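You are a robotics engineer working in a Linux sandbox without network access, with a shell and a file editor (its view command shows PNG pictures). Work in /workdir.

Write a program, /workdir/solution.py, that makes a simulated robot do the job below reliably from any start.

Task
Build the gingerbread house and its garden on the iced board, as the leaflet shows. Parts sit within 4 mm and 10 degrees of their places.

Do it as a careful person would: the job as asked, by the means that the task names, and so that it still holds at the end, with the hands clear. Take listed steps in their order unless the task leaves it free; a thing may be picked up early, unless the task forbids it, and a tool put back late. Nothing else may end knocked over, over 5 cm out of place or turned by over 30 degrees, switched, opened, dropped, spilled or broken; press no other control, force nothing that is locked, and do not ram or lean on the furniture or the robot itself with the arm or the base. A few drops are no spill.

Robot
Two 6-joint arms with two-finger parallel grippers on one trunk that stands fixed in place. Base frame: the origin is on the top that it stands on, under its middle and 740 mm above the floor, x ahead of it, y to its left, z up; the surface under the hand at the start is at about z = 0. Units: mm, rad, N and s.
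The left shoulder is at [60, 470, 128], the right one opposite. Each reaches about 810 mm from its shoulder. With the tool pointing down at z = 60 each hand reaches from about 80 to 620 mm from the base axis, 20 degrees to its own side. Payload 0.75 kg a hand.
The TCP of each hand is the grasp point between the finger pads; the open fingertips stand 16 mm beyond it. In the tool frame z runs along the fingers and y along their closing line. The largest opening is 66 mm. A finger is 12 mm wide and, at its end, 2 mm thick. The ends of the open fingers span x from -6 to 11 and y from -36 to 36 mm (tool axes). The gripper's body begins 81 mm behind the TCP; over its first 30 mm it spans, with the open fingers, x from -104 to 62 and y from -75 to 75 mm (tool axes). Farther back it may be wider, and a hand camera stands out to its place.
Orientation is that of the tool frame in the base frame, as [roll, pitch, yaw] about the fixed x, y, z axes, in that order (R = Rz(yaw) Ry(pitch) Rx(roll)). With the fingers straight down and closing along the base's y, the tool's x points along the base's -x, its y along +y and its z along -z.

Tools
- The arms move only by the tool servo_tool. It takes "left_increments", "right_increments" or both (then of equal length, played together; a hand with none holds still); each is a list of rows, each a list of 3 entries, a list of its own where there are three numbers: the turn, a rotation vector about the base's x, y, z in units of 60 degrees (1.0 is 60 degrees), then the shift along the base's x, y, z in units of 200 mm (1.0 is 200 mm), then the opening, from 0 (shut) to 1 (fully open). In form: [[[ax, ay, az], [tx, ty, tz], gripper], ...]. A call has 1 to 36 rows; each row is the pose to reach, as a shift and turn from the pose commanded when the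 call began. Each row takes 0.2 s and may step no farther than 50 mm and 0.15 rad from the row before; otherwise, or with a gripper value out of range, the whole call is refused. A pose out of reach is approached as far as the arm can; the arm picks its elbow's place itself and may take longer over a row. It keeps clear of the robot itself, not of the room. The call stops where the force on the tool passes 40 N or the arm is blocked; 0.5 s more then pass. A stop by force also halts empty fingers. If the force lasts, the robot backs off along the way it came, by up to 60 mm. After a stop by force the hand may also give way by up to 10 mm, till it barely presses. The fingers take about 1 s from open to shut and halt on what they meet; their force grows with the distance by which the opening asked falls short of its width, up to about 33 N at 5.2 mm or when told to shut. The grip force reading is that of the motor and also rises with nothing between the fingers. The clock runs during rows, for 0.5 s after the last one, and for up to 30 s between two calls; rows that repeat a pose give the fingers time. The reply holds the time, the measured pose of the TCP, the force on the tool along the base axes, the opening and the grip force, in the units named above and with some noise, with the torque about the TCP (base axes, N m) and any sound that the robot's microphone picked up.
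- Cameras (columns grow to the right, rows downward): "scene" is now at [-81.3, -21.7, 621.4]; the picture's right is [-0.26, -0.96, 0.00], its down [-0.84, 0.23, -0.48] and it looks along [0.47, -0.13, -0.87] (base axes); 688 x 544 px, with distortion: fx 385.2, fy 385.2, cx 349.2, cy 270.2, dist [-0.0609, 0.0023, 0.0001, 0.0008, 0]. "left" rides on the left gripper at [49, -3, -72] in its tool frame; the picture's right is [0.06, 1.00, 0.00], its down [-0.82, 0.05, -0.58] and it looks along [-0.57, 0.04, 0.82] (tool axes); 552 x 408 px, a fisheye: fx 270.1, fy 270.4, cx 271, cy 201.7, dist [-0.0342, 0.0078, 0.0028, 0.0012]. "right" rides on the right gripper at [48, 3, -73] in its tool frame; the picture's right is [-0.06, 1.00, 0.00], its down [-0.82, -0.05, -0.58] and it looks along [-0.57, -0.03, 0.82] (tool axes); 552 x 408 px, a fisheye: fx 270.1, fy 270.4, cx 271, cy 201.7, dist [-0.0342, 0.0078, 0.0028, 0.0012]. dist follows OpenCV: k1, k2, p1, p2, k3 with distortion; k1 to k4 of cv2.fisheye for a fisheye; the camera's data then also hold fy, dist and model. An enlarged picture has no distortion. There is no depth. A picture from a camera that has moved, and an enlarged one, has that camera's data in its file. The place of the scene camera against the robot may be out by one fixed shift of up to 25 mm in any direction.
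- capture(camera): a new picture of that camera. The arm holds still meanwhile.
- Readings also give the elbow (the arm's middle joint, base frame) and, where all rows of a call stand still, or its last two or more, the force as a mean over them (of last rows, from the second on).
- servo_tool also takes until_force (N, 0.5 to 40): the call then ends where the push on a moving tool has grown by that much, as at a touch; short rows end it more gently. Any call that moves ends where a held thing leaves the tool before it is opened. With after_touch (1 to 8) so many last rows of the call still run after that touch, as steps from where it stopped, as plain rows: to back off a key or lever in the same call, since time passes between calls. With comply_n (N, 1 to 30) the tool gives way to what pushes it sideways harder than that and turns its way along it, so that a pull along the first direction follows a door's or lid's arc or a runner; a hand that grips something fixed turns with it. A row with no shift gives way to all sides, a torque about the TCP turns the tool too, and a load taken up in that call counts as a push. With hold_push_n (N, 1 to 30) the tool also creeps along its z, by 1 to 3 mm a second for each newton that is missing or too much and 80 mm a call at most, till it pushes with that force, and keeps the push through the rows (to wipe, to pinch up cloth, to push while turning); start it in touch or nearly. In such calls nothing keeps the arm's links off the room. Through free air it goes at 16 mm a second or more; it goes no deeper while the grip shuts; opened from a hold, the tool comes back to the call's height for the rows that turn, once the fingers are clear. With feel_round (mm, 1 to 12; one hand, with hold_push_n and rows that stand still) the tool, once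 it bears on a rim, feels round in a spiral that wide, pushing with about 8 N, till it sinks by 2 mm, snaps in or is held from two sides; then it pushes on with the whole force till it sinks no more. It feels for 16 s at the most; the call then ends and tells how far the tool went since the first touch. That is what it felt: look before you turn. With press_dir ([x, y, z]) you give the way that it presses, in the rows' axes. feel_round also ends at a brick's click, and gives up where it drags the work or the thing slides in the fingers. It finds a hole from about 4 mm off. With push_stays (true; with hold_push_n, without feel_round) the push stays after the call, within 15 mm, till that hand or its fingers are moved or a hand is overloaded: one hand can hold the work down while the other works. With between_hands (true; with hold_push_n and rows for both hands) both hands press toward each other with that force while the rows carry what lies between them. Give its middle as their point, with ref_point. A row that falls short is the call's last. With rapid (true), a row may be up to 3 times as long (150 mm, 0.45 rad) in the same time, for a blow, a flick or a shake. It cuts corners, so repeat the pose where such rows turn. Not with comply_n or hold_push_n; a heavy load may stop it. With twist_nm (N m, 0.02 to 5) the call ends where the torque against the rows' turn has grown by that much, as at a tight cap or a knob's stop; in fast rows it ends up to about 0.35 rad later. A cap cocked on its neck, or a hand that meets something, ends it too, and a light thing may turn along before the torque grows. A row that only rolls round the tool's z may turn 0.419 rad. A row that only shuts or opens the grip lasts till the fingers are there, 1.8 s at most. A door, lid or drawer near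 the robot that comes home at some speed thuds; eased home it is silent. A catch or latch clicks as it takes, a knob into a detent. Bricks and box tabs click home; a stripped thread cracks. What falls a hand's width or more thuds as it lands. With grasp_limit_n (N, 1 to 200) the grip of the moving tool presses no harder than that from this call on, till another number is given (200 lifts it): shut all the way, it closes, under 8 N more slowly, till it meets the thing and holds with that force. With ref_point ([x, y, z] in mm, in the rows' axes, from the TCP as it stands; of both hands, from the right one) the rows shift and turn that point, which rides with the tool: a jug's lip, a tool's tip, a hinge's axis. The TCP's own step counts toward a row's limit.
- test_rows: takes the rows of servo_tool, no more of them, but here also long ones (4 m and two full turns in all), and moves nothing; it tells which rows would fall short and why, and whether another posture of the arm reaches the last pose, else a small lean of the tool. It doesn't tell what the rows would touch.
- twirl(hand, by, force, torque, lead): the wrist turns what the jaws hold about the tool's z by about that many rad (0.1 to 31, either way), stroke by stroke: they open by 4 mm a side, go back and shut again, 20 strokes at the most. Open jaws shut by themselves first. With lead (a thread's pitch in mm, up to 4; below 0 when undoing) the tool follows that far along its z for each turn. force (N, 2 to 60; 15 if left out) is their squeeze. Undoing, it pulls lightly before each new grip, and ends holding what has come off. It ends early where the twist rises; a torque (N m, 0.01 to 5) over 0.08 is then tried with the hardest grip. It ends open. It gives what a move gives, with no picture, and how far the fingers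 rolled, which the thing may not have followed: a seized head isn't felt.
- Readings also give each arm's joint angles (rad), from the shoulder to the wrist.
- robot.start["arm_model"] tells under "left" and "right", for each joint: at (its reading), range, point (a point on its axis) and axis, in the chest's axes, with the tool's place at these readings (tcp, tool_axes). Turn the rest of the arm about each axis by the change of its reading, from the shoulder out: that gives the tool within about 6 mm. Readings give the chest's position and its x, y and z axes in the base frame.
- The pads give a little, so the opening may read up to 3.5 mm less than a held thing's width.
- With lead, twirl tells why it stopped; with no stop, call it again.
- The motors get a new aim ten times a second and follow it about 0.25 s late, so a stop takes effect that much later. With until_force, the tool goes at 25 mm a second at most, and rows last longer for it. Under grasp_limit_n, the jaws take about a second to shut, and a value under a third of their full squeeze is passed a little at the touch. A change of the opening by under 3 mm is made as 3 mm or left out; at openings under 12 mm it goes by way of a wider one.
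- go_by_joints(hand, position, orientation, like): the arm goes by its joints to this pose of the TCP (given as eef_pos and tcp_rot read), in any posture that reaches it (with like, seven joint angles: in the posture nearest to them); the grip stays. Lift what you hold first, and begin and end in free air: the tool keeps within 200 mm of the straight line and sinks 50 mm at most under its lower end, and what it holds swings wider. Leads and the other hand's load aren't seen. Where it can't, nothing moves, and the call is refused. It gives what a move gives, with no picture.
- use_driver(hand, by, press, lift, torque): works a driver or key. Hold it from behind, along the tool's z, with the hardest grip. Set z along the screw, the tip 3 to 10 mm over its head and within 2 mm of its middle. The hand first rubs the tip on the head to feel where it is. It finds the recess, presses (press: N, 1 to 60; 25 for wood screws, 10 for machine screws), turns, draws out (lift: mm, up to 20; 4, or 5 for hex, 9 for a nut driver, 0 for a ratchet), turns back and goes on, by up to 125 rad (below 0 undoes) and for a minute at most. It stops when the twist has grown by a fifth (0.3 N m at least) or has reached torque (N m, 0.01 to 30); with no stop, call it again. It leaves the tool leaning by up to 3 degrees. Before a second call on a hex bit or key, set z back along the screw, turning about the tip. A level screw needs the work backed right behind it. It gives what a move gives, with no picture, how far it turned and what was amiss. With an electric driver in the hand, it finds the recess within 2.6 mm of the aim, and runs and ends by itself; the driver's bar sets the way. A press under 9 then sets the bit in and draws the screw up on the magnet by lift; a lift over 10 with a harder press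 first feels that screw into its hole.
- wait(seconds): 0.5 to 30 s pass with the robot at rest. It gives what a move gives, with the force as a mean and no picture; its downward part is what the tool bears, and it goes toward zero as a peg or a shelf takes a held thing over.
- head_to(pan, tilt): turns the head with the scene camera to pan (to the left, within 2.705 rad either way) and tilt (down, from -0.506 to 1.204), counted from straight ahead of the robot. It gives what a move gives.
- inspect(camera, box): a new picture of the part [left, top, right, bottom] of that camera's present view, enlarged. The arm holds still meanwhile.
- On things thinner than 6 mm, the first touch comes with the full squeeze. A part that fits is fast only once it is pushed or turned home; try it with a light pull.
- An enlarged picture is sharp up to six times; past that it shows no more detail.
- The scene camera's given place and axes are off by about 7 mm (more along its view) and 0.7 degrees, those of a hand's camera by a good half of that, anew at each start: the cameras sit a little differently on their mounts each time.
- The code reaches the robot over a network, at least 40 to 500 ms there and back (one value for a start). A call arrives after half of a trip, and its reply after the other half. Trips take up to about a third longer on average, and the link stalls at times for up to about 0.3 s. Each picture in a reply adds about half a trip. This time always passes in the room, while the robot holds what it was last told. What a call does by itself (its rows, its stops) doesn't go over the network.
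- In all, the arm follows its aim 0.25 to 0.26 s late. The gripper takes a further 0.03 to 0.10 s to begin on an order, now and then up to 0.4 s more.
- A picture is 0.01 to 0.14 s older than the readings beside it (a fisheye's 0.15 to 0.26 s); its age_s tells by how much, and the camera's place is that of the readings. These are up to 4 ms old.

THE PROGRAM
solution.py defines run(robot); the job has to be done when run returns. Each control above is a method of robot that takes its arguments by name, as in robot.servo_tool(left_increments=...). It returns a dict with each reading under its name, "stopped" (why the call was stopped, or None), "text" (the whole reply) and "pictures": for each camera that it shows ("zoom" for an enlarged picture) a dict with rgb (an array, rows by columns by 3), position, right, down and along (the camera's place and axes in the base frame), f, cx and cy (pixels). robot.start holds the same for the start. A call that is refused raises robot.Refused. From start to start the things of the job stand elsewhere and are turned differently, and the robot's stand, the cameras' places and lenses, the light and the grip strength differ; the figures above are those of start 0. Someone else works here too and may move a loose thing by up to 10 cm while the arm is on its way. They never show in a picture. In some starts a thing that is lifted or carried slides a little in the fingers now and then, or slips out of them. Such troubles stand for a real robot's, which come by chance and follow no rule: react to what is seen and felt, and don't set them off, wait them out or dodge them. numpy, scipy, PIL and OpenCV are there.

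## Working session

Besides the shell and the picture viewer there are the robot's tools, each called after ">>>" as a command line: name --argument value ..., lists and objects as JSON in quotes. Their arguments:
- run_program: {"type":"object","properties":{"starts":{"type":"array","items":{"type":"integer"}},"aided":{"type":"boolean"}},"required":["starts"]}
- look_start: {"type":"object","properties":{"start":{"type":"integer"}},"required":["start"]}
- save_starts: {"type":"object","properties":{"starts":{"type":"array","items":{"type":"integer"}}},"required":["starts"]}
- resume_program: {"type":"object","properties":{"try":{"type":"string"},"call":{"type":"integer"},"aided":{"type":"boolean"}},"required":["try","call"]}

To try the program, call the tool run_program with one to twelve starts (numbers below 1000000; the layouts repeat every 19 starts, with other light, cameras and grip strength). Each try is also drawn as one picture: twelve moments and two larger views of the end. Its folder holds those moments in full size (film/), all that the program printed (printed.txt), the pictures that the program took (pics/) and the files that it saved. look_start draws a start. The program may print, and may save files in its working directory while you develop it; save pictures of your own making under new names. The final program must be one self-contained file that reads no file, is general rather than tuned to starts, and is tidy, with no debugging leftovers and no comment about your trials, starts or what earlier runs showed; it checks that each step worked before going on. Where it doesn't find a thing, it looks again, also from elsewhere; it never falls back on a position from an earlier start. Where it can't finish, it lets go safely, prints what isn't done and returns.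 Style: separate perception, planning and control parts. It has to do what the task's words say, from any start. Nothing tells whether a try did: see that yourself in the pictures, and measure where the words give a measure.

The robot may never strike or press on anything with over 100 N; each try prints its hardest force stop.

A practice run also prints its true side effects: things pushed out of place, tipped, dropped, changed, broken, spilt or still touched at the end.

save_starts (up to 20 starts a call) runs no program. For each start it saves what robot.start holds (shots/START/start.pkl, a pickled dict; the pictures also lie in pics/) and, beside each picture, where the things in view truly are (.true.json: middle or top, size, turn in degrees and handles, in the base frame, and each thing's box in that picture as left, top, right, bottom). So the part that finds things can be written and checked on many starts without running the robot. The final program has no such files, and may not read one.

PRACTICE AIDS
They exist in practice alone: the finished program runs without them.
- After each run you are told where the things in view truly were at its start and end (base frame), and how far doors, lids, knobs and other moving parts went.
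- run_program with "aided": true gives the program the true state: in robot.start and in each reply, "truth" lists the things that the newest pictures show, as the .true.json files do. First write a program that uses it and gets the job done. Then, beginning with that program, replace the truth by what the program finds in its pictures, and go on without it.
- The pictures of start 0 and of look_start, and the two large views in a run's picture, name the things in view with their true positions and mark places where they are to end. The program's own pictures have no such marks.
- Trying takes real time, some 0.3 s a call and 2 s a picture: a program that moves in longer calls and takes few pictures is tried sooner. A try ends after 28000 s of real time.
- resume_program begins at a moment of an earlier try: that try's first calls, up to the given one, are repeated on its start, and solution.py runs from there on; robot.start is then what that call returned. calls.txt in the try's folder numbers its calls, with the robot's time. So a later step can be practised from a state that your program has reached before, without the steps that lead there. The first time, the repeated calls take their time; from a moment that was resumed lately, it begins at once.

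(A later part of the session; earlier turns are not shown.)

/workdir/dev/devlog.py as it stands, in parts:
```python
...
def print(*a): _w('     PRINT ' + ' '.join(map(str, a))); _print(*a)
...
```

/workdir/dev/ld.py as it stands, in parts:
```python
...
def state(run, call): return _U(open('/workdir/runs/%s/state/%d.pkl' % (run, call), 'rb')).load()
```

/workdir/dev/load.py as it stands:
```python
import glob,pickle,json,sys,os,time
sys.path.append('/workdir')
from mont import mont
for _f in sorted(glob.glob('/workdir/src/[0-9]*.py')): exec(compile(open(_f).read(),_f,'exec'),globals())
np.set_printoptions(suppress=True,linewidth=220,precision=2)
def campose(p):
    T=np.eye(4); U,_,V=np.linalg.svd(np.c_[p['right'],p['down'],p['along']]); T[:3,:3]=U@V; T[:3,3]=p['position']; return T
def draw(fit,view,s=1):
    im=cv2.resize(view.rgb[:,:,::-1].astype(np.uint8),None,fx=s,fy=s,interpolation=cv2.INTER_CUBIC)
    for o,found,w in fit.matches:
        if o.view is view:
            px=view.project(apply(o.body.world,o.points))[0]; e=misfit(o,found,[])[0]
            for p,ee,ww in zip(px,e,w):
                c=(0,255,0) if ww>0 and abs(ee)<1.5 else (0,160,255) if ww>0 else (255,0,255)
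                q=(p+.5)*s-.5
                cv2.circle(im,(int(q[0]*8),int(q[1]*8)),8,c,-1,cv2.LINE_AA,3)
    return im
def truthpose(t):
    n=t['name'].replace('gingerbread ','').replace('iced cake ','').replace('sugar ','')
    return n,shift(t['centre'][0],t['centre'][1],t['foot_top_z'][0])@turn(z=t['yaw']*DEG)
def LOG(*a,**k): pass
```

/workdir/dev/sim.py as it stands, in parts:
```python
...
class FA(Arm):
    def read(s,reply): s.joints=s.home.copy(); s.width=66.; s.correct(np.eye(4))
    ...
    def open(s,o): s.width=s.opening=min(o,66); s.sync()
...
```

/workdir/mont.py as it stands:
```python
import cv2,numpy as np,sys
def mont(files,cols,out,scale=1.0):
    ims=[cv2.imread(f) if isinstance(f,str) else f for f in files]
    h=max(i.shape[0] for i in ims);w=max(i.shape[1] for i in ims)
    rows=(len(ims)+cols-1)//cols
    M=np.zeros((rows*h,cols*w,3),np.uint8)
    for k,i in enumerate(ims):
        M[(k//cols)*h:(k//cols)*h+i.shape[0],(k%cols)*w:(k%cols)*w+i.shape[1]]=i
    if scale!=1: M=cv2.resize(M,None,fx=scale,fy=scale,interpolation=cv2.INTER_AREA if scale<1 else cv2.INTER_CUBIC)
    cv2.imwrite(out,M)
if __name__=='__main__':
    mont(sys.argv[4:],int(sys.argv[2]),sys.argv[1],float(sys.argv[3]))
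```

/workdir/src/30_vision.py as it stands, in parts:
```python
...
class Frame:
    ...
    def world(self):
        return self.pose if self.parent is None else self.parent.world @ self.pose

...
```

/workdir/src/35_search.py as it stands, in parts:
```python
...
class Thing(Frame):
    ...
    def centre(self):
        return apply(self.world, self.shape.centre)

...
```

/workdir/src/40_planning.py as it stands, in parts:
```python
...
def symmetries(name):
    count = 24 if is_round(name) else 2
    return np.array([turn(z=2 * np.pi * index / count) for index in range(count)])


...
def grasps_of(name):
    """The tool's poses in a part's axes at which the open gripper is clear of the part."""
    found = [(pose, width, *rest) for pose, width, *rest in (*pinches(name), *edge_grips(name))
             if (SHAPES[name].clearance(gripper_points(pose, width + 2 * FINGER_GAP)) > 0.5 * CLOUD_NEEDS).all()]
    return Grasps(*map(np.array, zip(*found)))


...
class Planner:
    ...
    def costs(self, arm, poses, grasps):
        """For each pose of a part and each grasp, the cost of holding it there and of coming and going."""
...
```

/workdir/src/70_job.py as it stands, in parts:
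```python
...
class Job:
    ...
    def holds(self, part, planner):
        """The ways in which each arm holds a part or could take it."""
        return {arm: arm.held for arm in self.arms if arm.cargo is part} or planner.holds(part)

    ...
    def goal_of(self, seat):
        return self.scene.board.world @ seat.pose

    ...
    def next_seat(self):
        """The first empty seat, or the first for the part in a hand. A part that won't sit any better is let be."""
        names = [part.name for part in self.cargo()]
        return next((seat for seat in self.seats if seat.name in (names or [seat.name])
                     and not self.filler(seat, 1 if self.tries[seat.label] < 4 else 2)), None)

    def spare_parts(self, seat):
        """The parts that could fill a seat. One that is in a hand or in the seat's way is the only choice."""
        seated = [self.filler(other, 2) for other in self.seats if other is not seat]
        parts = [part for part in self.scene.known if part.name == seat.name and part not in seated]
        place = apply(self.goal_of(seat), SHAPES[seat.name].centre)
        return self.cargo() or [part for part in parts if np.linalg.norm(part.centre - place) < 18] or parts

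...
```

```bash
cd /workdir && sed -n 290,510p src/70_job.py; cat dev/devlog.py dev/drops.py
```

```text
        if self.locate(arm, part, sight(arm, part.points)) is False:
            raise Setback(f"the {part.name} didn't stay")
        LOG("placed", part.name, between(place.world, part.world) / np.repeat([1, DEG], 3))

    def hand_over(self, plan):
        giver, part = plan.arm, plan.arm.cargo
        self.travel(giver, giver.joints_for(plan.goal @ inverse(part.pose)))
        self.look_at_cargo(giver, plan.goal, self.sight_both)
        self.take(plan.taker, part, plan.taking, -60 * (part.world @ plan.taking.poses)[:3, 2])
        self.release(giver, -60 * giver.tool.pose[:3, 2])

    def carry_out(self, part, plan, aside=np.zeros(3)):
        if not plan.arm:
            raise Setback(f"the {part.name} can't be brought there")
        arm, board = plan.arm, self.scene.board
        LOG("plan", part.name, arm.side, plan.kind, plan.cost, to_twist(plan.grasp.poses), plan.grasp.lifts)
        if not arm.cargo:
            part.source = part.world
            self.scene.confirm(self.head, part)
            if part.lost:
                raise Setback(f"the {part.name} has moved")
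            way = way_out(part.world)
            self.take(arm, part, plan.grasp, plan.grasp.lifts * way)
            arm.glide([shift(*20 * way) @ arm.tool.pose], SLOW)
        if plan.kind == "hand":
            self.hand_over(plan)
        else:
            self.set_down(arm, plan.goal, board.pose[:3, :3] @ aside, board if plan.kind == "seat" else None)

    def holds(self, part, planner):
        """The ways in which each arm holds a part or could take it."""
        return {arm: arm.held for arm in self.arms if arm.cargo is part} or planner.holds(part)

    def cargo(self):
        return [arm.cargo for arm in self.arms if arm.cargo]

    def attempt(self, label, action, *arguments):
        """Try an action, after a look at whatever is still in a hand, and take stock."""
        LOG("step", label, job=self)
        try:
            for arm in self.arms:
                if arm.cargo:
                    self.display(arm)
            action(*arguments)
        except Setback as setback:
            print(f"{label}: {setback}")
        self.take_stock()

    def stow(self, part, planned=()):
        """Put a part out of the way: a biscuit back where it came from, and else on a free place."""
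        holds, planner = self.holds(part, self.planner(without=part)), self.planner(without=part, planned=planned)
        goals = part.source @ symmetries(part.name) if part.name in BISCUITS else planner.free_poses(part.name)
        plan = planner.direct(holds, goals, "top")
        if not plan.arm and part in self.cargo():
            plan = planner.direct(holds, planner.free_poses(part.name, TOOL_DOWN @ part.pose), "top")
        self.carry_out(part, plan)

    # Bringing the board within reach

    def preview(self, distance):
        """The board, this far forward, with the tall parts on it."""
        board = Thing("board", self.scene.board.pose @ shift(y=distance))
        return [board] + [Thing(seat.name, seat.pose, board) for seat in self.seats if not is_low(seat.name)]

    def awkwardness(self, distance):
        """The greatest cost of reaching a low seat beside the house, with the board this far forward."""
        planned = self.preview(distance)
        planner = Planner(Heights(self.clutter, self.columns + planned), self.arms)
        return max(planner.direct({arm: grasps_of(seat.name) for arm in self.arms},
                                  planned[0].pose @ seat.pose @ symmetries(seat.name)[:2], "seat").cost
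                   for seat in self.seats if is_low(seat.name))

    def advance(self):
        """How far the board has to go forward, short of racks and clutter, for all of its seats to be in reach."""
        best = self.awkwardness(0), 0
        if best[0] > 2.5:
            racks = Heights(self.clutter, [thing for thing in self.scene.known if thing.name in RACK_LOADS])
            for distance in range(20, 181, 20):
                lead = apply(self.scene.board.pose, [(x, 115 + distance, 0) for x in np.linspace(-132, 132, 45)])
                if best[0] < 0.9 or not racks.is_bare(lead, 1).all():
                    break
                best = min(best, (self.awkwardness(distance), distance))
        return best[1]

    def make_way(self, distance):
        """Clear a part out of the board's way or, with none left there, push the board."""
        def is_ahead(part):
            across, along, _ = apply(inverse(self.scene.board.pose), part.points).T
            return ((np.abs(across) < 140) & (along > 0) & (along < distance + 160)).any()

        ahead = self.cargo() or [part for part in self.scene.known if part.name in LOOSE_PARTS and is_ahead(part)]
        if ahead:
            self.stow(ahead[0], self.preview(distance) + self.preview(distance + 60)[:1])
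        else:
            self.push_board(distance)

    def brace(self, plan):
        """Set a hand down where a push on the board begins."""
        if not plan.arm:
            raise Setback("the board can't be pushed")
        board, arm, handle, rise = self.scene.board, plan.arm, plan.grasp.poses, shift(z=plan.grasp.lifts)
        LOG("slide", plan.cost, arm.side, to_twist(handle))
        arm.opening = plan.grasp.widths + 2 * FINGER_GAP
        self.travel(arm, arm.joints_for(rise @ board.pose @ handle))
        self.sight_board(arm, apply(board.pose @ handle, [(-50, -50, 16), (50, 50, 16)]))
        arm.trust_look()
        arm.glide([rise @ board.pose @ handle, board.pose @ handle], SLOW)
        arm.settle(board.pose @ handle, shift(*PAD), (2, 2, 1.5))

    def push_board(self, distance):
        """Slide the board along its length with the fingertips. Two hands take short steps by turns."""
        board, (pushes, lead), plans = self.scene.board, board_handles(distance > 0), []
        motion = shift(*distance * board.pose[:3, 1])
        load = [Thing(part.name, motion @ part.world) for part in self.scene.members(board)[1:]]
        after, end = Planner(Heights(self.clutter, self.columns + load), self.arms), motion @ board.pose @ shift(y=lead)
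        for sides, handles in pushes.items():
            holds = {arm: handles._replace(costs=after.costs(arm, end[None], handles)[0])
                     for arm in self.arms if arm.side in sides}
            plans.append(self.planner().direct(holds, board.pose[None], "push"))
        for plan in plans:
            self.brace(plan)
        for along in np.linspace(0, distance + lead, 2 if len(plans) == 1 else 12)[1:]:
            for plan in plans:
                plan.arm.glide([board.pose @ shift(y=along) @ plan.grasp.poses], 2 * GENTLE, touching=True)
        board.pose, board.showing, self.advanced = motion @ board.pose, np.inf, self.advanced + distance
        for plan in plans:
            plan.arm.glide([shift(z=rise) @ board.pose @ plan.grasp.poses for rise in (0, plan.grasp.lifts)], SLOW)

    # The leaflet's steps

    def goal_of(self, seat):
        return self.scene.board.world @ seat.pose

    def filler(self, seat, slack=1):
        """The part that sits in a seat, if one does."""
        return next((part for part in self.scene.known if part.name == seat.name and part not in self.cargo()
                     and misplacement(part, self.goal_of(seat)) < slack), None)

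    def next_seat(self):
        """The first empty seat, or the first for the part in a hand. A part that won't sit any better is let be."""
        names = [part.name for part in self.cargo()]
        return next((seat for seat in self.seats if seat.name in (names or [seat.name])
                     and not self.filler(seat, 1 if self.tries[seat.label] < 4 else 2)), None)

    def spare_parts(self, seat):
        """The parts that could fill a seat. One that is in a hand or in the seat's way is the only choice."""
        seated = [self.filler(other, 2) for other in self.seats if other is not seat]
        parts = [part for part in self.scene.known if part.name == seat.name and part not in seated]
        place = apply(self.goal_of(seat), SHAPES[seat.name].centre)
        return self.cargo() or [part for part in parts if np.linalg.norm(part.centre - place) < 18] or parts

    def fill(self, seat):
        """Bring a part to a seat, or a stage nearer to it."""
        if self.scene.board.lost:
            raise Setback("the board isn't to be seen")
        if not self.cargo() and any(part.lost and part.name == seat.name for part in self.scene.things):
            self.hunt(seat.name)
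        options = []
        for part in self.spare_parts(seat):
            planner = self.planner(without=part)
            options.append((part, planner.plan(seat.name, self.holds(part, planner), self.goal_of(seat))))
        if not options:
            raise Setback(f"no {seat.name} is to be seen")
        self.carry_out(*min(options, key=lambda option: option[1].cost), seat.aside)

    def build(self):
        """Fill the seats in their order, until all are filled or one has had all of its tries."""
        while (seat := self.next_seat()) and self.tries[seat.label] < self.TRIES:
            self.tries[seat.label] += 1
            self.attempt(seat.label, self.fill, seat)

    def check_work(self):
        """Look closely at all that is on the board."""
        for thing in self.scene.group(self.scene.board):
            thing.showing = np.inf
        self.take_stock()

    def let_go(self):
        """Put down whatever is still in a hand."""
        for _ in range(3):
            for part in self.cargo():
                self.attempt(part.name, self.stow, part)

    def finish(self):
        self.check_work()
        self.build()
        self.let_go()

    def do(self):
        self.wake()
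        for _ in range(self.TRIES):
            if not self.scene.board.lost and (distance := self.advance()):
                self.attempt("board", self.make_way, distance)
            else:
                break
        self.build()
        self.finish()
        if self.advanced > 40:
            self.attempt("board", self.push_board, 15 - self.advanced)
            self.finish()

    def report(self):
        missing = [seat.label for seat in self.seats if not self.filler(seat)]
        print("Not done: " + ", ".join(missing) if missing else "The house and its garden are built.")


def run(robot):
    job = Job(robot)
    try:
        job.do()
    except Setback as setback:
        print(f"Can't begin: {setback}")
    job.report()


import time as _time, pickle as _pickle, os as _os, traceback as _tb
np.set_printoptions(suppress=True, linewidth=220, precision=1)
_S = dict(n=0, t0=_time.time(), robot=None, steps=0)
def _fmt(a):
    if isinstance(a, (float, np.floating)): return '%.2f' % a
    return str(a)
def _w(line):
    with open('log.txt', 'a') as f: f.write(line + '\n')
def _draw(fit, view):
    im = np.ascontiguousarray(view.rgb[:, :, ::-1].astype(np.uint8))
    for o, found, w in fit.matches:
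        if o.view is view:
            px = view.project(apply(o.body.world, o.points))[0]; e = misfit(o, found, [])[0] - fit.swellings.get(o[:2], 0)
            for p, ee, ww in zip(px, e, w):
                c = (0, 255, 0) if ww > 0 and abs(ee) < max(1.5, 0.6 * view.f / view.project(o.body.centre)[1]) else (0, 160, 255) if ww > 0 else (255, 0, 255)
                cv2.circle(im, (int(p[0] * 8), int(p[1] * 8)), 8, c, -1, cv2.LINE_AA, 3)
    return cv2.resize(im, (int(im.shape[1] * 544 / im.shape[0]), 544))
def _true(part):
    T = _S['robot'].truth; job = _S.get('job')
    b = [t for t in T if 'board' in t['name']]; c = [t for t in T if t['name'].endswith(part.name) or part.name + ' ' in t['name']]
    if b and job: _S['off'] = np.r_[np.array(b[0]['centre'])[:2] - job.scene.board.centre[:2], 0]
    if not c or 'off' not in _S: return ''
    t = min(c, key=lambda t: np.linalg.norm(np.array(t['centre']) - part.centre - _S['off']))
    e = (part.centre + _S['off'] - t['centre']) @ part.world[:3, :3]
    return ' ERR %s tilt %.0f/%s' % (e.round(1), np.degrees(np.arccos(min(part.world[2, 2], 1))), t['tilt'])
def LOG(tag, *a, fit=None, arm=None, job=None, part=None):
    R = _S['robot']
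    if tag == 'move':
        with open('moves.pkl', 'ab') as f: _pickle.dump((R.n, *a), f)
        return
    if tag == 'shot':
        _os.makedirs('shots', exist_ok=True)
        with open('shots/%03d.pkl' % (_S['n'] + 1), 'wb') as f: _P(f).dump((*a, R.truth))
        return
    line = '%4d c%d %s ' % (_time.time() - _S['t0'], R.n, tag) + ' '.join(map(_fmt, a))
    if arm is not None: line += ' corr ' + str(between(arm.model.tool(arm.joints), arm.tool.pose) / np.repeat([1, DEG], 3))
    if fit is not None:
        _S['n'] += 1
        line += ' #%d ' % _S['n'] + ' | '.join(' '.join('%d/%d' % fit.support(t, v) for t in ts[:4]) for v, ts in fit.sights)
        _os.makedirs('fits', exist_ok=True)
        cv2.imwrite('fits/%03d.jpg' % _S['n'], np.hstack([_draw(fit, v) for v, _ in fit.sights]), [1, 85])
    if part is not None and R.truth: line += _true(part)
    if job is not None:
        _S['job'] = job
        _S['steps'] += 1
        _os.makedirs('state', exist_ok=True)
        with open('state/%d.pkl' % R.n, 'wb') as f: _P(f).dump(job)
        if _S['steps'] > DEV.get('steps', 999): _w(line); raise _Done
    _w(line)
class _Done(Exception): pass
class _P(_pickle.Pickler):
    def persistent_id(s, o):
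        if o is _S['robot']: return 'robot'
        if isinstance(o, Shape): return next(k for k, v in SHAPES.items() if v is o)
        if isinstance(o, type) and globals().get(o.__name__) is o: return 'class ' + o.__name__
        if o is cv2: return 'cv2'
        if o is cv2.fisheye: return 'fisheye'
    def reducer_override(s, o):
        if isinstance(o, View): return View, (dict(f=o.f, cx=o.middle[0], cy=o.middle[1], rgb=o.rgb.astype(np.uint8)), o.camera, o.cast, o.mount)
        if isinstance(o, np.ndarray) and o.shape == tuple(Heights.SIZE) and o.dtype == np.float32: return np.asarray, (o.astype(np.int16), np.dtype('float32'))
        return NotImplemented
_vi = View.__init__
def _vi2(s, p, c, cast, m=None): _vi(s, p, c, cast, m); s.cast = cast
View.__init__ = _vi2
class _U(_pickle.Unpickler):
    def persistent_load(s, k):
        if k.startswith('class '): return globals()[k[6:]]
        return {'robot': _S['robot'], 'cv2': cv2, 'fisheye': cv2.fisheye}.get(k) or SHAPES[k]
class _Robot:
    def __init__(s, r): s.r = r; s.n = DEV.get('call', 0); s.start = r.start; s.Refused = r.Refused; s.spent = 0; s.truth = {}
    def drop(s, k):
        key = next(key for key in k if key.endswith('increments')); rows = k[key]; job = _S.get('job')
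        arm = job and next(a for a in job.arms if key.startswith(a.side))
        if not (arm and arm.cargo and arm.opening == 0 and len(rows) > 2): return None
        rng = _S.setdefault('rng', np.random.default_rng(int(abs(s.start['left_eef_pos'][0] * 1000 + s.start['right_eef_pos'][1] * 77)) + s.n))
        fate = _S.setdefault('fate', {}); part = arm.cargo
        if id(part) not in fate: fate[id(part)] = int(rng.integers(2, 30)) if rng.random() < DEV['drop'](part.name) else 1e9
        at = fate[id(part)]; fate[id(part)] -= len(rows)
        if at >= len(rows): return None
        fate[id(part)] = 1e9; wide = min((arm.width + 14) / 66, 1)
        rows = rows[:at] + [[r[0], r[1], wide] for r in (rows[at:] + rows[-1:] * 2)[:2]]
        s.r.servo_tool(**{key: rows}); r = s.r.servo_tool(**{key: [[[0, 0, 0], [0, 0, 0], wide]] * 2 + [[[0, 0, 0], [0, 0, 0], 0]]}); s.n += 2
        _w('     c%d DROP %s at %s' % (s.n, part.name, r[arm.side + '_eef_pos']))
        return dict(r, stopped='dropped for a test')
    def __getattr__(s, name):
        def call(**k):
            t = _time.time()
            if name == 'servo_tool' and DEV.get('drop') and (r := s.drop(k)): return r
            try: r = getattr(s.r, name)(**k)
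            finally: s.n += 1; s.spent += _time.time() - t
            extra = [l for l in r['text'].split('\n') if not l.startswith(('left', 'right', 'time_s', 'chest', 'head pan')) and name in ('servo_tool', 'go_by_joints') and l.strip()]
            if r.get('stopped') or extra: _w('     c%d !! %s %s' % (s.n, r.get('stopped'), ' / '.join(extra)[:300]))
            if 'truth' in r:
                s.truth = r['truth']
                with open('truth.pkl', 'ab') as f: _pickle.dump((s.n, r['truth']), f)
            return r
        return call
_run, _print = run, print
def print(*a): _w('     PRINT ' + ' '.join(map(str, a))); _print(*a)
def run(robot):
    R = _S['robot'] = _Robot(robot)
    try:
        if 'resume' in DEV:
            job = _U(open('/workdir/runs/%s/state/%d.pkl' % (DEV['resume'], DEV['call']), 'rb')).load()
            DEV.get('then', lambda job: print(job.build()))(job)
        else: DEV.get('run', _run)(R)
    except _Done: pass
    except Exception: _w(_tb.format_exc()); raise
    finally: print('real %.0f s, robot calls %.0f s, cpu %.0f s' % (_time.time() - _S['t0'], R.spent, _time.process_time()))
def _drops(R):
    job = Job(R); job.wake()
    for _ in range(6):
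        if (d := job.advance()): job.attempt("board", job.make_way, d)
    _S['steps'] = 0
    if int(abs(R.start['left_eef_pos'][0] * 10)) % 2 and not job.advanced: job.seats = [job.seats[i] for i in (7, 10, 9, 11, 17, 8, 18)]
    else: job.seats = job.seats[:7]
    job.TRIES = 4
    if job.advanced: DEV['drop'] = lambda n: 0.15
    try:
        while (seat := job.next_seat()):
            job.build()
            if (seat := job.next_seat()):
                print('GIVE UP', seat.label); job.let_go(); job.seats = [s for s in job.seats if s is not seat]
                if any(p.lost for p in job.scene.things if p.name == seat.name): break
    except _Done: pass
    if job.advanced:
        DEV['steps'] = 99; job.attempt("board", job.push_board, 15 - job.advanced); job.check_work()
    job.report()
```

```bash
cd /workdir && cat lg.sh; cat dev/ld.py; cat dev/rp.py; for r in 39:180:230 40:90:140 48:295:340; do IFS=: read s a b <<< "$r"; echo "== $s"; ./lg.sh 024_start$s $a $b 210; done
```

```text
#!/bin/bash
# lg.sh run from to
awk -v a=${2:-0} -v b=${3:-99999} '{ if ($2 ~ /^c[0-9]+$/) c=substr($2,2)+0; if (c>=a && c<=b) print }' /workdir/runs/$1/log.txt | grep -v " calibrate \| learn \| align \|   seek " | sed -e 's/^ *[0-9]* c/c/' -e 's/  */ /g' -e 's/\[ /[/g' -e 's/ \]/]/g' | cut -c1-${4:-200}
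exec(open('/workdir/dev/load.py').read())
class _U(pickle.Unpickler):
    def persistent_load(s, k):
        if k.startswith('class '): return globals()[k[6:]]
        return {'robot': None, 'cv2': cv2, 'fisheye': cv2.fisheye}.get(k) if k in ('robot','cv2','fisheye') else SHAPES[k]
def state(run, call): return _U(open('/workdir/runs/%s/state/%d.pkl' % (run, call), 'rb')).load()
"""replay locate on saved shots: python dev/rp.py mode run[:n,n] ..."""
import sys, glob, os, types, pickle
src=''.join(open(f).read() for f in sorted(glob.glob('/workdir/src/[0-9]*.py')))+open('/workdir/dev/devlog.py').read()
M=types.ModuleType('solution'); sys.modules['solution']=M; M.DEV={}
exec(compile(src,'solution','exec'),M.__dict__); globals().update({k:v for k,v in M.__dict__.items() if not k.startswith('__') and k!='print'})
last={}
def LOG(tag,*a,fit=None,**k):
    last[tag.strip()]=(a,fit)
M.LOG=LOG
class R: truth=[]
M._S['robot']=R
def load(f):
    job,arm,part,views,truth=M._U(open(f,'rb')).load(); R.truth=truth; M._S['job']=job
    return job,arm,part,views
def shots(specs):
    for s in specs:
        run,_,ns=s.partition(':')
        for d in sorted(glob.glob('/workdir/runs/'+run)):
            for f in ([f'{d}/shots/{int(n):03d}.pkl' for n in ns.split(',')] if ns else sorted(glob.glob(d+'/shots/*.pkl'))):
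                yield os.path.basename(d).replace('start','')+':'+f[-7:-4],f
def mont(ims,sc=0.75):
    ims=[cv2.resize(im,None,fx=sc,fy=sc,interpolation=cv2.INTER_AREA) for im in ims]; rows=[[]]
    for im in ims:
        if sum(i.shape[1] for i in rows[-1])+im.shape[1]>1560 and rows[-1]: rows.append([])
        rows[-1].append(im)
    rows=[np.hstack(r) for r in rows]; W=max(r.shape[1] for r in rows)
    cv2.imwrite('/workdir/v/a.png',np.vstack([np.pad(r,((0,0),(0,W-r.shape[1]),(0,0))) for r in rows]))
def pic(fit,name):
    im=np.hstack([M._draw(fit,v) for v,_ in fit.sights]); cv2.putText(im,name,(4,22),0,.8,(0,255,255),2); return im
U=np.repeat([1,DEG],3)
if __name__=='__main__':
    mode=sys.argv[1]; ims=[]; shares=[]
    for name,f in shots(sys.argv[2:]):
        job,arm,part,views=load(f); held=part.parent in [a.tool for a in job.arms]; p0=part.pose.copy()
        seen=job.locate(arm,part,views); fit=last['locate'][1]
        sup=[fit.support(part,v) for v in views]; dep=last['locate'][0][2]
        shares.append([m/max(s,1) if s>=20 else np.nan for m,s in sup]+[np.nan]*(2-len(sup)))
        odd=seen is not True or np.abs(dep[:3]).max()>2.2 or np.nanmin(shares[-1])<0.65
        if mode!='odd' or odd: print(name,part.name,'held' if held else 'rest',seen,dep,last.pop('seek',[['']])[0][0],' '.join('%d/%d'%s for s in sup),M._true(part))
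        if mode=='pic': ims.append(pic(fit,name))
    print('n',len(shares),'quantiles',np.nanpercentile(shares,[2,10,50],axis=0).T.round(2).tolist())
    if ims: mont(ims)
== 39
c180 confirm snowman True [-0.1 0. 0. 0. 0. -0.2] #58 130/135
c183 locate snowman True [-0.2 0.5 0. 0. 0. -0.1] corr [-0.1 -0.1 0.3 -0. -0.2 0.] #59 201/202 ERR [-0.9 1.1 -0.4] tilt 0/0
c184 settle right [1.5 0.1 -0.4 -0.1 -0.1 0.5]
c185 gripped snowman 24.30 25 [2.1 -0.4 1.1 0.1 0.1 0.5]
c187 DROP snowman at [272.4, -322.5, 47.2]
 PRINT snowman: the right arm was stopped: dropped for a test
c191 step snowman
c195 locate snowman False [0.4 -0.4 -1.1 -0.9 -3.4 -0.2] corr [0.5 -0.1 1. 0.2 0.1 0.2] #60 17/49 | 15/42 58/59 74/82 ERR [4.3 -0.4 19.] tilt 45/42
 PRINT snowman: the snowman isn't seen in the fingers
c197 step snowman
c201 locate snowman False [0.5 -0.4 -0.8 -1.3 -3.9 -0.1] corr [0.4 0.1 1. 0.1 0.1 0.1] #61 14/49 | 13/39 55/57 74/80 ERR [4.9 0.3 19.1] tilt 45/42
 PRINT snowman: the snowman isn't seen in the fingers
c203 step snowman
c207 locate snowman False [0.4 -0.5 -0.8 -1.6 -3.7 -0.1] corr [0.4 -0. 1. 0.2 0.1 0.1] #62 16/45 | 14/39 54/56 74/81 ERR [4.5 -0.1 18.7] tilt 44/42
 PRINT snowman: the snowman isn't seen in the fingers
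 PRINT GIVE UP snowman
c209 step snowman
c213 locate snowman False [0.3 -0.3 -0.7 -1. -2.5 -0.] corr [0.6 -0. 1. 0.2 0.1 0.1] #63 14/46 | 13/40 57/58 74/81 ERR [4.6 0.4 18.7] tilt 45/42
 PRINT snowman: the snowman isn't seen in the fingers
c215 step snowman
c219 locate snowman False [0.6 -0.3 -0.6 -1.3 -4.1 0.] corr [0.3 0. 0.9 0.2 0.1 0.1] #64 14/47 | 13/39 54/56 70/79 ERR [4.8 -0. 19.1] tilt 45/42
 PRINT snowman: the snowman isn't seen in the fingers
c221 step snowman
c225 locate snowman False [0.5 -0.4 -0.6 -1.3 -3.4 -0.] corr [0.4 -0.1 0.7 0.2 0.1 0.1] #65 14/48 | 18/44 55/57 75/81 ERR [4.1 0.1 19.2] tilt 45/42
 PRINT snowman: the snowman isn't seen in the fingers
 PRINT Not done: left red gumdrop, left fence, right tree, right fence
 PRINT real 807 s, robot calls 670 s, cpu 73 s
== 40
c92 locate snowman True [0. 0.2 -0. 0.2 0. -0.2] corr [-0.8 -0.4 0.5 -0. 0.1 -0.] #34 99/123 | 0/0 12/12 0/0 ERR [-1.6 -0.3 -0.2] tilt 0/0
c94 DROP snowman at [262.3, 21.3, 58.6]
 PRINT board: the right arm was stopped: dropped for a test
c99 step board
c103 locate snowman False [-4.5 -1.5 -7. -2.9 5.9 0.2] corr [0.7 -0. 1.2 0.1 0.1 0.2] #35 16/42 | 22/63 54/55 61/63 ERR [-2. -0.5 21.9] tilt 49/46
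 PRINT board: the snowman isn't seen in the fingers
c105 step board
c109 locate snowman False [-4.6 -1.4 -6.9 -2.8 7.5 0.1] corr [0.7 0. 1.2 0.1 0.1 0.2] #36 13/40 | 24/64 54/55 61/65 ERR [-2.8 -0.8 22.8] tilt 49/46
 PRINT board: the snowman isn't seen in the fingers
c111 step board
c115 locate snowman False [-4.6 -1.4 -6.9 -3. 8. -0.] corr [0.6 0.1 1.4 0.1 0.1 0.2] #37 14/41 | 26/65 54/56 61/64 ERR [-2.6 -1.1 22.6] tilt 49/46
 PRINT board: the snowman isn't seen in the fingers
c117 step board
c121 locate snowman False [-4.5 -1.4 -7. -2.7 5.8 0.] corr [0.6 0.1 1.3 0.1 0.1 0.2] #38 16/42 | 21/64 57/58 57/62 ERR [-2.3 -1.1 22.1] tilt 49/46
 PRINT board: the snowman isn't seen in the fingers
c123 step board
c127 locate snowman False [-3.6 -1. -1.7 -4.7 17.4 0.2] corr [0.8 0.1 1.3 0.1 0.1 0.1] #39 19/50 | 10/93 29/29 58/62 ERR [-3.3 -0.5 27.] tilt 53/46
 PRINT board: the snowman isn't seen in the fingers
c129 step snowman
c133 locate snowman False [-4.4 -1.4 -6.9 -2.6 6.2 0.] corr [0.7 0. 1.3 0.1 0.1 0.2] #40 17/43 | 23/60 56/57 58/62 ERR [-2.3 -0.6 22.3] tilt 48/46
 PRINT snowman: the snowman isn't seen in the fingers
c135 step snowman
c139 locate snowman False [-4.4 -1.4 -6.9 -2.3 6. 0.1] corr [0.7 0. 1.3 0.1 0.1 0.2] #41 15/41 | 25/65 56/56 59/63 ERR [-2. -0.1 22.3] tilt 48/46
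 PRINT snowman: the snowman isn't seen in the fingers
== 48
c295 settle right [0. 0.1 -0.3 0. -0.1 0.2]
c296 gripped fence 5.50 6.80 [0.1 0.3 1.1 -0.1 -0.2 -0.2]
c298 DROP fence at [347.4, -250.9, 59.9]
 PRINT right fence: the right arm was stopped: dropped for a test
c302 agreement red gumdrop 0.24 None
c303 confirm red gumdrop None [0. 0. 0. 0. 0. 0.] #101 0/8
c303 step right fence
c307 locate fence False [0.3 -0.3 -4.4 -0.5 0.2 -0.4] corr [0.4 -0.1 0.7 0.1 0. 0.1] #102 25/61 | 74/284 39/40 45/66 ERR [-0.8 -0.2 16.9] tilt 45/44
 PRINT right fence: the fence isn't seen in the fingers
c309 step right fence
c313 locate fence False [0.2 -0.2 -4.3 -0.6 0.2 -0.5] corr [0.1 0. 0.6 0.1 0. 0.1] #103 25/65 | 74/288 39/40 44/64 ERR [-0.7 -0.7 16.5] tilt 45/44
 PRINT right fence: the fence isn't seen in the fingers
c315 step right fence
c319 locate fence False [0. -0. -4.1 -0.2 0.3 -0.6] corr [0.3 -0.1 0.6 0.1 0. 0.1] #104 22/59 | 78/287 42/42 41/62 ERR [-1.2 -0.2 16.] tilt 45/44
 PRINT right fence: the fence isn't seen in the fingers
 PRINT GIVE UP right fence
c321 step fence
c325 locate fence False [0.2 -0.2 -4.1 -0.5 0.2 -0.4] corr [0.4 -0.1 0.7 0.1 0. 0.] #105 18/58 | 75/289 40/41 43/65 ERR [-0.7 0.3 16.5] tilt 45/44
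 PRINT fence: the fence isn't seen in the fingers
c327 step fence
 PRINT Not done: right fence
 PRINT real 1090 s, robot calls 918 s, cpu 95 s
```

```bash
cd /workdir && for s in 38 40 41 42 43 44 45 46 47 48 49; do echo "== $s"; grep -E "DROP|PRINT|study| plan |placed| step " runs/024_start$s/log.txt | sed -e 's/^ *[0-9]* c/c/' -e 's/  */ /g' -e 's/\[ /[/g' | grep -v "placed\| step " | cut -c1-150 | awk '!seen[$0]++' | grep -v " plan " | head -22; done
```

```text
== 38
c97 DROP tree at [433.3, -332.5, 100.1]
 PRINT left tree: the right arm was stopped: dropped for a test
 PRINT left tree: the tree has slid in the fingers
c254 DROP tree at [428.7, -172.5, 144.9]
 PRINT right tree: the right arm was stopped: dropped for a test
c282 study tree [1.7 -1.5 -4.4 -0.5 -0.4 1.5] [461.6 -237.1 2.9 -1.2 1.3 -1.3] #101 188/193 | 23/39 ERR [-0.1 0.3 0.1] tilt 90/90
 PRINT right tree: the tree can't be brought there
 PRINT GIVE UP right tree
 PRINT The house and its garden are built.
 PRINT real 969 s, robot calls 784 s, cpu 108 s
== 40
c94 DROP snowman at [262.3, 21.3, 58.6]
 PRINT board: the right arm was stopped: dropped for a test
 PRINT board: the snowman isn't seen in the fingers
 PRINT snowman: the snowman isn't seen in the fingers
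 PRINT GIVE UP snowman
c224 DROP man at [394.6, -286.7, 135.4]
 PRINT man: the right arm was stopped: dropped for a test
c234 study man [-0.5 -1.4 -1. -0.1 0.1 -0.1] [340.7 -300.1 21.5 -1.8 0.8 -1.1] #63 176/183 | 5/8 ERR [-0. 0.3 0.5] tilt 105/105
 PRINT man: the man can't be brought there
 PRINT GIVE UP man
c304 DROP tree at [240.5, -256.0, 112.2]
 PRINT right tree: the right arm was stopped: dropped for a test
 PRINT Not done: right tree, right fence
 PRINT real 1068 s, robot calls 885 s, cpu 97 s
== 41
c97 DROP tree at [466.6, -131.4, 108.2]
 PRINT left tree: the right arm was stopped: dropped for a test
c107 study tree [-0.6 0.4 0.3 -0. 0. -0. ] [482.6 -197.1 6.7 1.7 -0.6 -1. ] #39 277/283 | 12/102 ERR [6.3 -4.2 -0.8] tilt 96/96
c118 DROP tree at [502.6, -275.8, 156.6]
c128 study tree [0.7 1. -1.1 -0.1 -0.1 -0.1] [512.4 -283.4 0.3 -0. 0. -1.5] #43 252/259 | 4/91 ERR [7.2 6.9 -9.9] tilt 1/0
 PRINT left tree: the tree isn't where it was
 PRINT GIVE UP left tree
c151 DROP man at [404.9, -62.4, 114.4]
 PRINT man: the right arm was stopped: dropped for a test
c162 study man [0.2 -0.1 0.1 -0. 0. -0.1] [419.4 -95.9 26.3 1.7 -0.1 -0.2] #52 187/194 | 5/7 ERR [-0.2 -0.6 1.5] tilt 99/98
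 PRINT man: the man can't be brought there
 PRINT GIVE UP man
c202 DROP red gumdrop at [163.6, -94.7, 40.7]
 PRINT left red gumdrop: the right arm was stopped: dropped for a test
 PRINT right tree: the tree isn't where it was
 PRINT Not done: right tree, right fence
 PRINT real 848 s, robot calls 676 s, cpu 93 s
== 42
c118 DROP wall at [389.4, 145.4, 146.9]
 PRINT left wall: the left arm was stopped: dropped for a test
c128 study wall [0.3 -1.3 0.4 -0.1 0. 0.1] [388.3 154.9 5.7 1.3 0.6 1.2] #45 251/262 | 0/5 ERR [1. -7.4 1.5] tilt 74/76
 PRINT right wall: the wall can't be brought there
 PRINT GIVE UP right wall
c199 DROP roof at [144.1, 291.7, 183.5]
 PRINT left roof: the left arm was stopped: dropped for a test
 PRINT left roof: the left arm was stopped: stopped in row 12 (left hand): the held thing left the tool; the commanded pose is now the measured one
c232 study roof [0.2 0.1 -0.4 0. 0. 0. ] [197.5 65.6 11.4 0.2 -0. -0.2] #83 886/908 | 27/57 ERR [0. 0.1 0.2] tilt 11/11
c309 DROP chimney at [388.5, -17.4, 260.2]
 PRINT chimney: the left arm was stopped: dropped for a test
c324 study chimney [-1.2 -2.5 -1.3 0.1 -0.1 0.1] [384.6 61.8 24.3 0.9 -1.6 -1.6] #122 115/124 | 3/4 ERR [-1. -1.5 -0.1] tilt 89/88
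 PRINT The house and its garden are built.
 PRINT real 1061 s, robot calls 871 s, cpu 110 s
== 43
c119 DROP wall at [380.8, 124.2, 159.8]
 PRINT left wall: the left arm was stopped: dropped for a test
c129 study wall [-0. -0.6 -0.3 -0. -0. 0.1] [352.7 132.1 23.3 1.6 -1. -0.5] #46 249/254 | 6/8 ERR [-1. -1.7 1.5] tilt 105/107
c140 DROP wall at [424.2, 174.5, 155.0]
c152 study wall [-0.1 -1.1 -0.8 0.1 0.2 -0.3] [340.2 107.8 1.9 1.3 -1. -1. ] #52 226/229 | 9/10 ERR [-0.6 -0.3 1.3] tilt 88/90
c158 study wall [-0.8 4.3 -2.7 0.7 0. 0.3] [339.4 142.4 22.7 1.2 1.3 1.3] #53 220/248 | 11/20 ERR [0.5 -0.7 -1.8] tilt 91/90
 PRINT left wall: the wall can't be brought there
 PRINT GIVE UP left wall
 PRINT right wall: the wall can't be brought there
 PRINT GIVE UP right wall
c202 DROP roof at [456.7, 105.3, 173.5]
 PRINT left roof: the left arm was stopped: dropped for a test
c216 study roof [-0.2 0.2 0.3 0. 0.1 0. ] [456.8 150.8 22.1 0. 0.1 0.9] #71 823/873 | 20/34 ERR [0.2 1.8 -0. ] tilt 4/4
 PRINT right roof: the roof didn't stay
c284 study roof [0. 0. 0.1 -0. 0. 0. ] [444.8 -181.4 39.5 0.6 -0.6 1.6] #98 726/783 | 760/811 ERR [-0.3 -0.6 0.2] tilt 42/42
 PRINT The house and its garden are built.
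 PRINT real 1080 s, robot calls 879 s, cpu 121 s
== 44
c119 DROP wall at [328.8, 241.5, 155.1]
 PRINT left wall: the left arm was stopped: dropped for a test
c129 study wall [0.1 0.2 0.3 -0. 0.1 -0.1] [338.2 247.9 61.8 2.4 2. 0. ] #46 171/173 | 11/55 ERR [4.5 4.8 8.1] tilt 179/0
c144 DROP wall at [396.1, 7.0, 183.2]
c192 study wall [-0.4 -0. -0.1 -0.1 1.1 0.1] [428.1 9.6 13.9 -0. 0. 0.1] #66 51/54 | 6/7 ERR [0.3 0.2 -0.3] tilt 0/0
 PRINT right wall: the wall can't be brought there
 PRINT GIVE UP right wall
 PRINT left roof: the roof isn't where it was
c328 DROP chimney at [488.1, 132.0, 132.0]
 PRINT chimney: the left arm was stopped: dropped for a test
c342 study chimney [0.6 0.5 0. 2. -2.2 -2.5] [433.2 99.6 23.1 0. -2.5 -1.8] #121 109/121 | 33/42 ERR [-0.4 -0.1 -0. ] tilt 108/107
 PRINT chimney: the chimney didn't go home
 PRINT Not done: chimney
 PRINT real 1225 s, robot calls 980 s, cpu 161 s
== 45
c90 DROP window gable at [480.5, 65.4, 148.7]
 PRINT window gable: the left arm was stopped: dropped for a test
c100 study window gable [-0. -0.1 -0.3 0.1 -0. 0. ] [478.4 134.8 13.1 -0. -0. 1.7] #35 458/472 | 90/116 ERR [0.1 0.1 -1. ] tilt 1/0
c222 DROP roof at [335.4, 40.6, 172.4]
 PRINT left roof: the left arm was stopped: dropped for a test
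 PRINT right roof: the roof can't be brought there
 PRINT GIVE UP right roof
c271 DROP chimney at [407.9, 9.5, 188.1]
 PRINT chimney: the left arm was stopped: dropped for a test
c285 study chimney [0.2 -0.3 0.8 1.3 0.4 -0. ] [391.5 182.9 11.5 1.2 1.2 1.2] #103 98/120 | 3/144 ERR [0.5 -0.7 -0.3] tilt 91/88
 PRINT chimney: the chimney can't be brought there
 PRINT GIVE UP chimney
 PRINT The house and its garden are built.
 PRINT real 849 s, robot calls 686 s, cpu 86 s
== 46
c95 DROP window gable at [464.4, -35.2, 135.6]
 PRINT window gable: the left arm was stopped: dropped for a test
c105 study window gable [-0.2 -1.4 4.8 0.1 0. 0. ] [462.8 -37.2 14.1 0.3 -0.3 -1.6] #38 431/482 | 351/357 ERR [-0.3 0.1 -1.7] tilt 24/24
c142 DROP wall at [394.6, 137.1, 148.2]
 PRINT left wall: the left arm was stopped: dropped for a test
c152 study wall [-0.2 0.1 1.7 -0.1 -0.1 -0. ] [518.7 214.9 18.9 -0.2 -0.7 1.1] #51 76/88 | 0/8 ERR [22.8 -76. -61.2] tilt 40/0
 PRINT left wall: the wall has slid in the fingers
 PRINT right wall: the wall isn't where it was
 PRINT right wall: no wall is to be seen
c307 study wall [-0.1 1.2 2.2 -0.1 0.1 0.2] [380.3 145.7 -1.1 0. 0. -3. ] #94 150/216 | 97/114 ERR [1.1 0.4 -1.3] tilt 0/0
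 PRINT left roof: the roof isn't where it was
 PRINT The house and its garden are built.
 PRINT real 1512 s, robot calls 1187 s, cpu 232 s
== 47
c96 DROP snowman at [145.8, -236.6, 55.9]
 PRINT board: the right arm was stopped: dropped for a test
c114 DROP red gumdrop at [333.6, 103.0, 60.5]
 PRINT board: the left arm was stopped: dropped for a test
c171 DROP yellow gumdrop at [264.6, -237.9, 25.0]
 PRINT window gable: the window gable didn't go home
c358 DROP wall at [403.7, 202.9, 190.6]
 PRINT right wall: the left arm was stopped: dropped for a test
c372 study wall [0.1 0.2 -0. 0. -0.1 0. ] [377.5 172.5 21.5 1.2 1.3 1.3] #140 230/237 | 7/8 ERR [0. -1.9 2.1] tilt 91/90
 PRINT right wall: the wall can't be brought there
 PRINT GIVE UP right wall
c435 DROP roof at [278.8, 268.7, 79.6]
 PRINT left roof: the left arm was stopped: dropped for a test
 PRINT The house and its garden are built.
 PRINT real 1689 s, robot calls 1437 s, cpu 172 s
== 48
c176 DROP red gumdrop at [422.8, -246.3, 87.0]
 PRINT left red gumdrop: the right arm was stopped: dropped for a test
c209 study red gumdrop [0. 0. 0. 0. 0. 0.] [356. -270.9 -0. 0. 0. 0.3] #75 0/7 | 0/0 ERR [-14.8 2.5 -15.7] tilt 0/135
c275 DROP tree at [457.2, -137.3, 110.1]
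 PRINT right tree: the right arm was stopped: dropped for a test
c285 study tree [0.2 -0.3 -0.1 0.1 -0. 0.1] [486.9 -158.5 -1.8 1.2 0. -0. ] #98 241/251 | 0/1 ERR [5.1 -4.4 -1.3] tilt 66/66
 PRINT right tree: the tree can't be brought there
 PRINT GIVE UP right tree
c298 DROP fence at [347.4, -250.9, 59.9]
 PRINT right fence: the right arm was stopped: dropped for a test
 PRINT right fence: the fence isn't seen in the fingers
 PRINT GIVE UP right fence
 PRINT fence: the fence isn't seen in the fingers
 PRINT Not done: right fence
 PRINT real 1090 s, robot calls 918 s, cpu 95 s
== 49
c143 DROP snowman at [325.2, -219.2, 68.5]
 PRINT snowman: the right arm was stopped: dropped for a test
c181 DROP red gumdrop at [237.6, -84.8, 42.8]
 PRINT left red gumdrop: the left arm was stopped: dropped for a test
 PRINT left red gumdrop: the red gumdrop didn't go home
 PRINT The house and its garden are built.
 PRINT real 895 s, robot calls 779 s, cpu 67 s
```

```bash
cd /workdir && for s in 38 40 41 42 43 45 47 48; do echo "== $s: $(ls runs/024_start$s/state | sort -n | tr '\n' ' ')"; grep -B1 "can't be brought" runs/024_start$s/log.txt | grep " step " | awk '{print $2}' | tr '\n' ' '; echo; done; cat dev/load.py | head -30; ls dev
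```

```text
== 38: 89.pkl 101.pkl 115.pkl 138.pkl 163.pkl 190.pkl 219.pkl 245.pkl 258.pkl 285.pkl 286.pkl 287.pkl 
c285 c286 
== 40: 81.pkl 99.pkl 105.pkl 111.pkl 117.pkl 123.pkl 129.pkl 135.pkl 141.pkl 147.pkl 153.pkl 159.pkl 165.pkl 189.pkl 215.pkl 228.pkl 237.pkl 238.pkl 239.pkl 265.pkl 291.pkl 309.pkl 
c237 c238 
== 41: 88.pkl 101.pkl 122.pkl 136.pkl 142.pkl 156.pkl 165.pkl 166.pkl 167.pkl 193.pkl 207.pkl 233.pkl 259.pkl 265.pkl 271.pkl 277.pkl 
c165 c166 
== 42: 82.pkl 108.pkl 122.pkl 158.pkl 159.pkl 160.pkl 161.pkl 162.pkl 190.pkl 205.pkl 226.pkl 270.pkl 300.pkl 318.pkl 
c158 c159 c160 c161 
== 43: 83.pkl 110.pkl 123.pkl 145.pkl 161.pkl 162.pkl 163.pkl 164.pkl 165.pkl 166.pkl 193.pkl 210.pkl 246.pkl 278.pkl 313.pkl 
c161 c162 c163 c164 c165 
== 45: 81.pkl 94.pkl 128.pkl 155.pkl 184.pkl 213.pkl 230.pkl 258.pkl 259.pkl 260.pkl 261.pkl 262.pkl 279.pkl 288.pkl 289.pkl 
c258 c259 c260 c261 c288 c289 
== 47: 83.pkl 104.pkl 123.pkl 152.pkl 180.pkl 208.pkl 222.pkl 247.pkl 269.pkl 291.pkl 318.pkl 349.pkl 366.pkl 383.pkl 388.pkl 393.pkl 426.pkl 445.pkl 478.pkl 509.pkl 541.pkl 573.pkl 
c383 c388 
== 48: 83.pkl 112.pkl 140.pkl 167.pkl 184.pkl 238.pkl 266.pkl 279.pkl 288.pkl 289.pkl 290.pkl 303.pkl 309.pkl 315.pkl 321.pkl 327.pkl 
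c288 c289 
import glob,pickle,json,sys,os,time
sys.path.append('/workdir')
from mont import mont
for _f in sorted(glob.glob('/workdir/src/[0-9]*.py')): exec(compile(open(_f).read(),_f,'exec'),globals())
np.set_printoptions(suppress=True,linewidth=220,precision=2)
def campose(p):
    T=np.eye(4); U,_,V=np.linalg.svd(np.c_[p['right'],p['down'],p['along']]); T[:3,:3]=U@V; T[:3,3]=p['position']; return T
def draw(fit,view,s=1):
    im=cv2.resize(view.rgb[:,:,::-1].astype(np.uint8),None,fx=s,fy=s,interpolation=cv2.INTER_CUBIC)
    for o,found,w in fit.matches:
        if o.view is view:
            px=view.project(apply(o.body.world,o.points))[0]; e=misfit(o,found,[])[0]
            for p,ee,ww in zip(px,e,w):
                c=(0,255,0) if ww>0 and abs(ee)<1.5 else (0,160,255) if ww>0 else (255,0,255)
                q=(p+.5)*s-.5
                cv2.circle(im,(int(q[0]*8),int(q[1]*8)),8,c,-1,cv2.LINE_AA,3)
    return im
def truthpose(t):
    n=t['name'].replace('gingerbread ','').replace('iced cake ','').replace('sugar ','')
    return n,shift(t['centre'][0],t['centre'][1],t['foot_top_z'][0])@turn(z=t['yaw']*DEG)
def LOG(*a,**k): pass
an2.py
an3.py
an4.py
armdata.pkl
armdata.py
armfit.py
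armfit2.py
cal_board.py
cal_finger.py
cal_parts.py
calib.py
chk.py
devlog.py
drops.py
ed.py
fake.py
handeye.pkl
hyst.py
keepout.pkl
kin0.py
ld.py
lib0.py
load.py
mv.py
mv2.py
mv3.py
mv4.py
mv5.py
mv6.py
parked.py
probe.py
probe2.py
probe3.py
probe4.py
rect.py
rp.py
sim.py
survey.py
surveyfit.pkl
t1.py
t10.py
t11.py
t2.py
t20.py
t21.py
t22.py
t23.py
t24.py
t25.py
t26.py
t27.py
t28.py
t3.py
t30.py
t31.py
t4.py
t5.py
t6.py
t7.py
t8.py
t9.py
tr.py
world0.py
```

```bash
cd /workdir && cat > dev/fe.py <<'EOF'
"""feasibility of plans in saved states"""
exec(open('/workdir/dev/ld.py').read())
CASES=[(38,285),(40,237),(41,165),(42,158),(43,161),(43,163),(45,258),(45,288),(47,383),(48,288)]
if len(sys.argv)>1: CASES=[tuple(map(int,a.split(':'))) for a in sys.argv[1:]]
for s,c in CASES:
    job=state('024_start%d'%s,c); 
    job.tries={k:0 for k in job.tries}
    seat=job.next_seat()
    for part in job.spare_parts(seat):
        t=time.time()
        planner=job.planner(without=part); holds=job.holds(part,planner)
        goals=job.goal_of(seat)@symmetries(part.name); g=grasps_of(part.name)
        edge=g.costs>=3
        plan=planner.plan(seat.name,holds,job.goal_of(seat))
        print(s,c,seat.label,'centre',part.centre.round(),'axes z',part.world[2,:3].round(2),'n',len(g.costs),'edge',edge.sum(),
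          {a.side:(int(np.isfinite(h.costs).sum()),int(np.isfinite(h.costs[edge]).sum()),round(h.costs.min(),1)) for a,h in holds.items()},
          'goal',{a.side:int(np.isfinite(planner.costs(a,goals[:2],g).min(0)).sum()) for a in job.arms},'->',round(plan.cost,1),plan.kind,'%.1fs'%(time.time()-t))
EOF
python dev/fe.py
```

```text
38 285 right tree centre [ 501. -241.    3.] axes z [-0.01 -1.   -0.  ] n 324 edge 24 {'left': (0, 0, np.float64(inf)), 'right': (0, 0, np.float64(inf))} goal {'left': 156, 'right': 142} -> inf None 1.7s
40 237 man centre [ 373. -289.   11.] axes z [ 0.34 -0.9  -0.26] n 224 edge 24 {'left': (0, 0, np.float64(inf)), 'right': (0, 0, np.float64(inf))} goal {'left': 76, 'right': 78} -> inf None 1.2s
41 165 man centre [ 412. -129.   21.] axes z [-0.06  0.99 -0.15] n 224 edge 24 {'left': (0, 0, np.float64(inf)), 'right': (2, 2, np.float64(4.0))} goal {'left': 102, 'right': 96} -> inf None 1.2s
42 158 right wall centre [414. 143.  15.] axes z [0.27 0.92 0.27] n 236 edge 36 {'left': (0, 0, np.float64(inf)), 'right': (0, 0, np.float64(inf))} goal {'left': 24, 'right': 102} -> inf None 1.1s
43 161 left wall centre [311. 100.   4.] axes z [0.   1.   0.03] n 236 edge 36 {'left': (0, 0, np.float64(inf)), 'right': (0, 0, np.float64(inf))} goal {'left': 56, 'right': 98} -> inf None 1.2s
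43 161 left wall centre [369. 146.  22.] axes z [ 0.01  1.   -0.01] n 236 edge 36 {'left': (0, 0, np.float64(inf)), 'right': (0, 0, np.float64(inf))} goal {'left': 56, 'right': 98} -> inf None 1.1s
43 163 right wall centre [311. 100.   4.] axes z [0.   1.   0.03] n 236 edge 36 {'left': (0, 0, np.float64(inf)), 'right': (0, 0, np.float64(inf))} goal {'left': 0, 'right': 102} -> inf None 0.6s
43 163 right wall centre [369. 146.  22.] axes z [ 0.01  1.   -0.01] n 236 edge 36 {'left': (0, 0, np.float64(inf)), 'right': (0, 0, np.float64(inf))} goal {'left': 0, 'right': 102} -> inf None 0.6s
45 258 right roof centre [297.  44.  10.] axes z [-0. -0.  1.] n 264 edge 0 {'left': (0, 0, np.float64(inf)), 'right': (0, 0, np.float64(inf))} goal {'left': 26, 'right': 206} -> inf None 0.2s
45 288 chimney centre [411. 182.  12.] axes z [0.01 1.   0.01] n 100 edge 0 {'left': (0, 0, np.float64(inf)), 'right': (0, 0, np.float64(inf))} goal {'left': 56, 'right': 42} -> inf None 0.2s
47 383 right wall centre [407. 176.  21.] axes z [-0.    1.   -0.01] n 236 edge 36 {'left': (0, 0, np.float64(inf)), 'right': (0, 0, np.float64(inf))} goal {'left': 16, 'right': 100} -> inf None 0.9s
48 288 right tree centre [ 488. -195.   15.] axes z [-0.05  0.91  0.41] n 324 edge 24 {'left': (0, 0, np.float64(inf)), 'right': (0, 0, np.float64(inf))} goal {'left': 18, 'right': 148} -> inf None 1.2s
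```

```bash
cd /workdir && python - <<'EOF'
import cv2,numpy as np
ims=[]
for s,n in [(38,101),(40,63),(41,52),(42,45),(43,52),(43,53),(45,103),(47,140),(48,98)]:
    im=cv2.imread('runs/024_start%d/fits/%03d.jpg'%(s,n)); im=cv2.resize(im,(770,int(im.shape[0]*770/im.shape[1]))); im=cv2.resize(im,(770,300)); cv2.putText(im,'%d'%s,(4,22),0,.8,(0,255,255),2); ims.append(im)
ims.append(ims[0]*0)
cv2.imwrite('v/a.png',np.vstack([np.hstack(ims[i:i+2]) for i in range(0,10,2)]))
EOF
```

```text
(no output)
```

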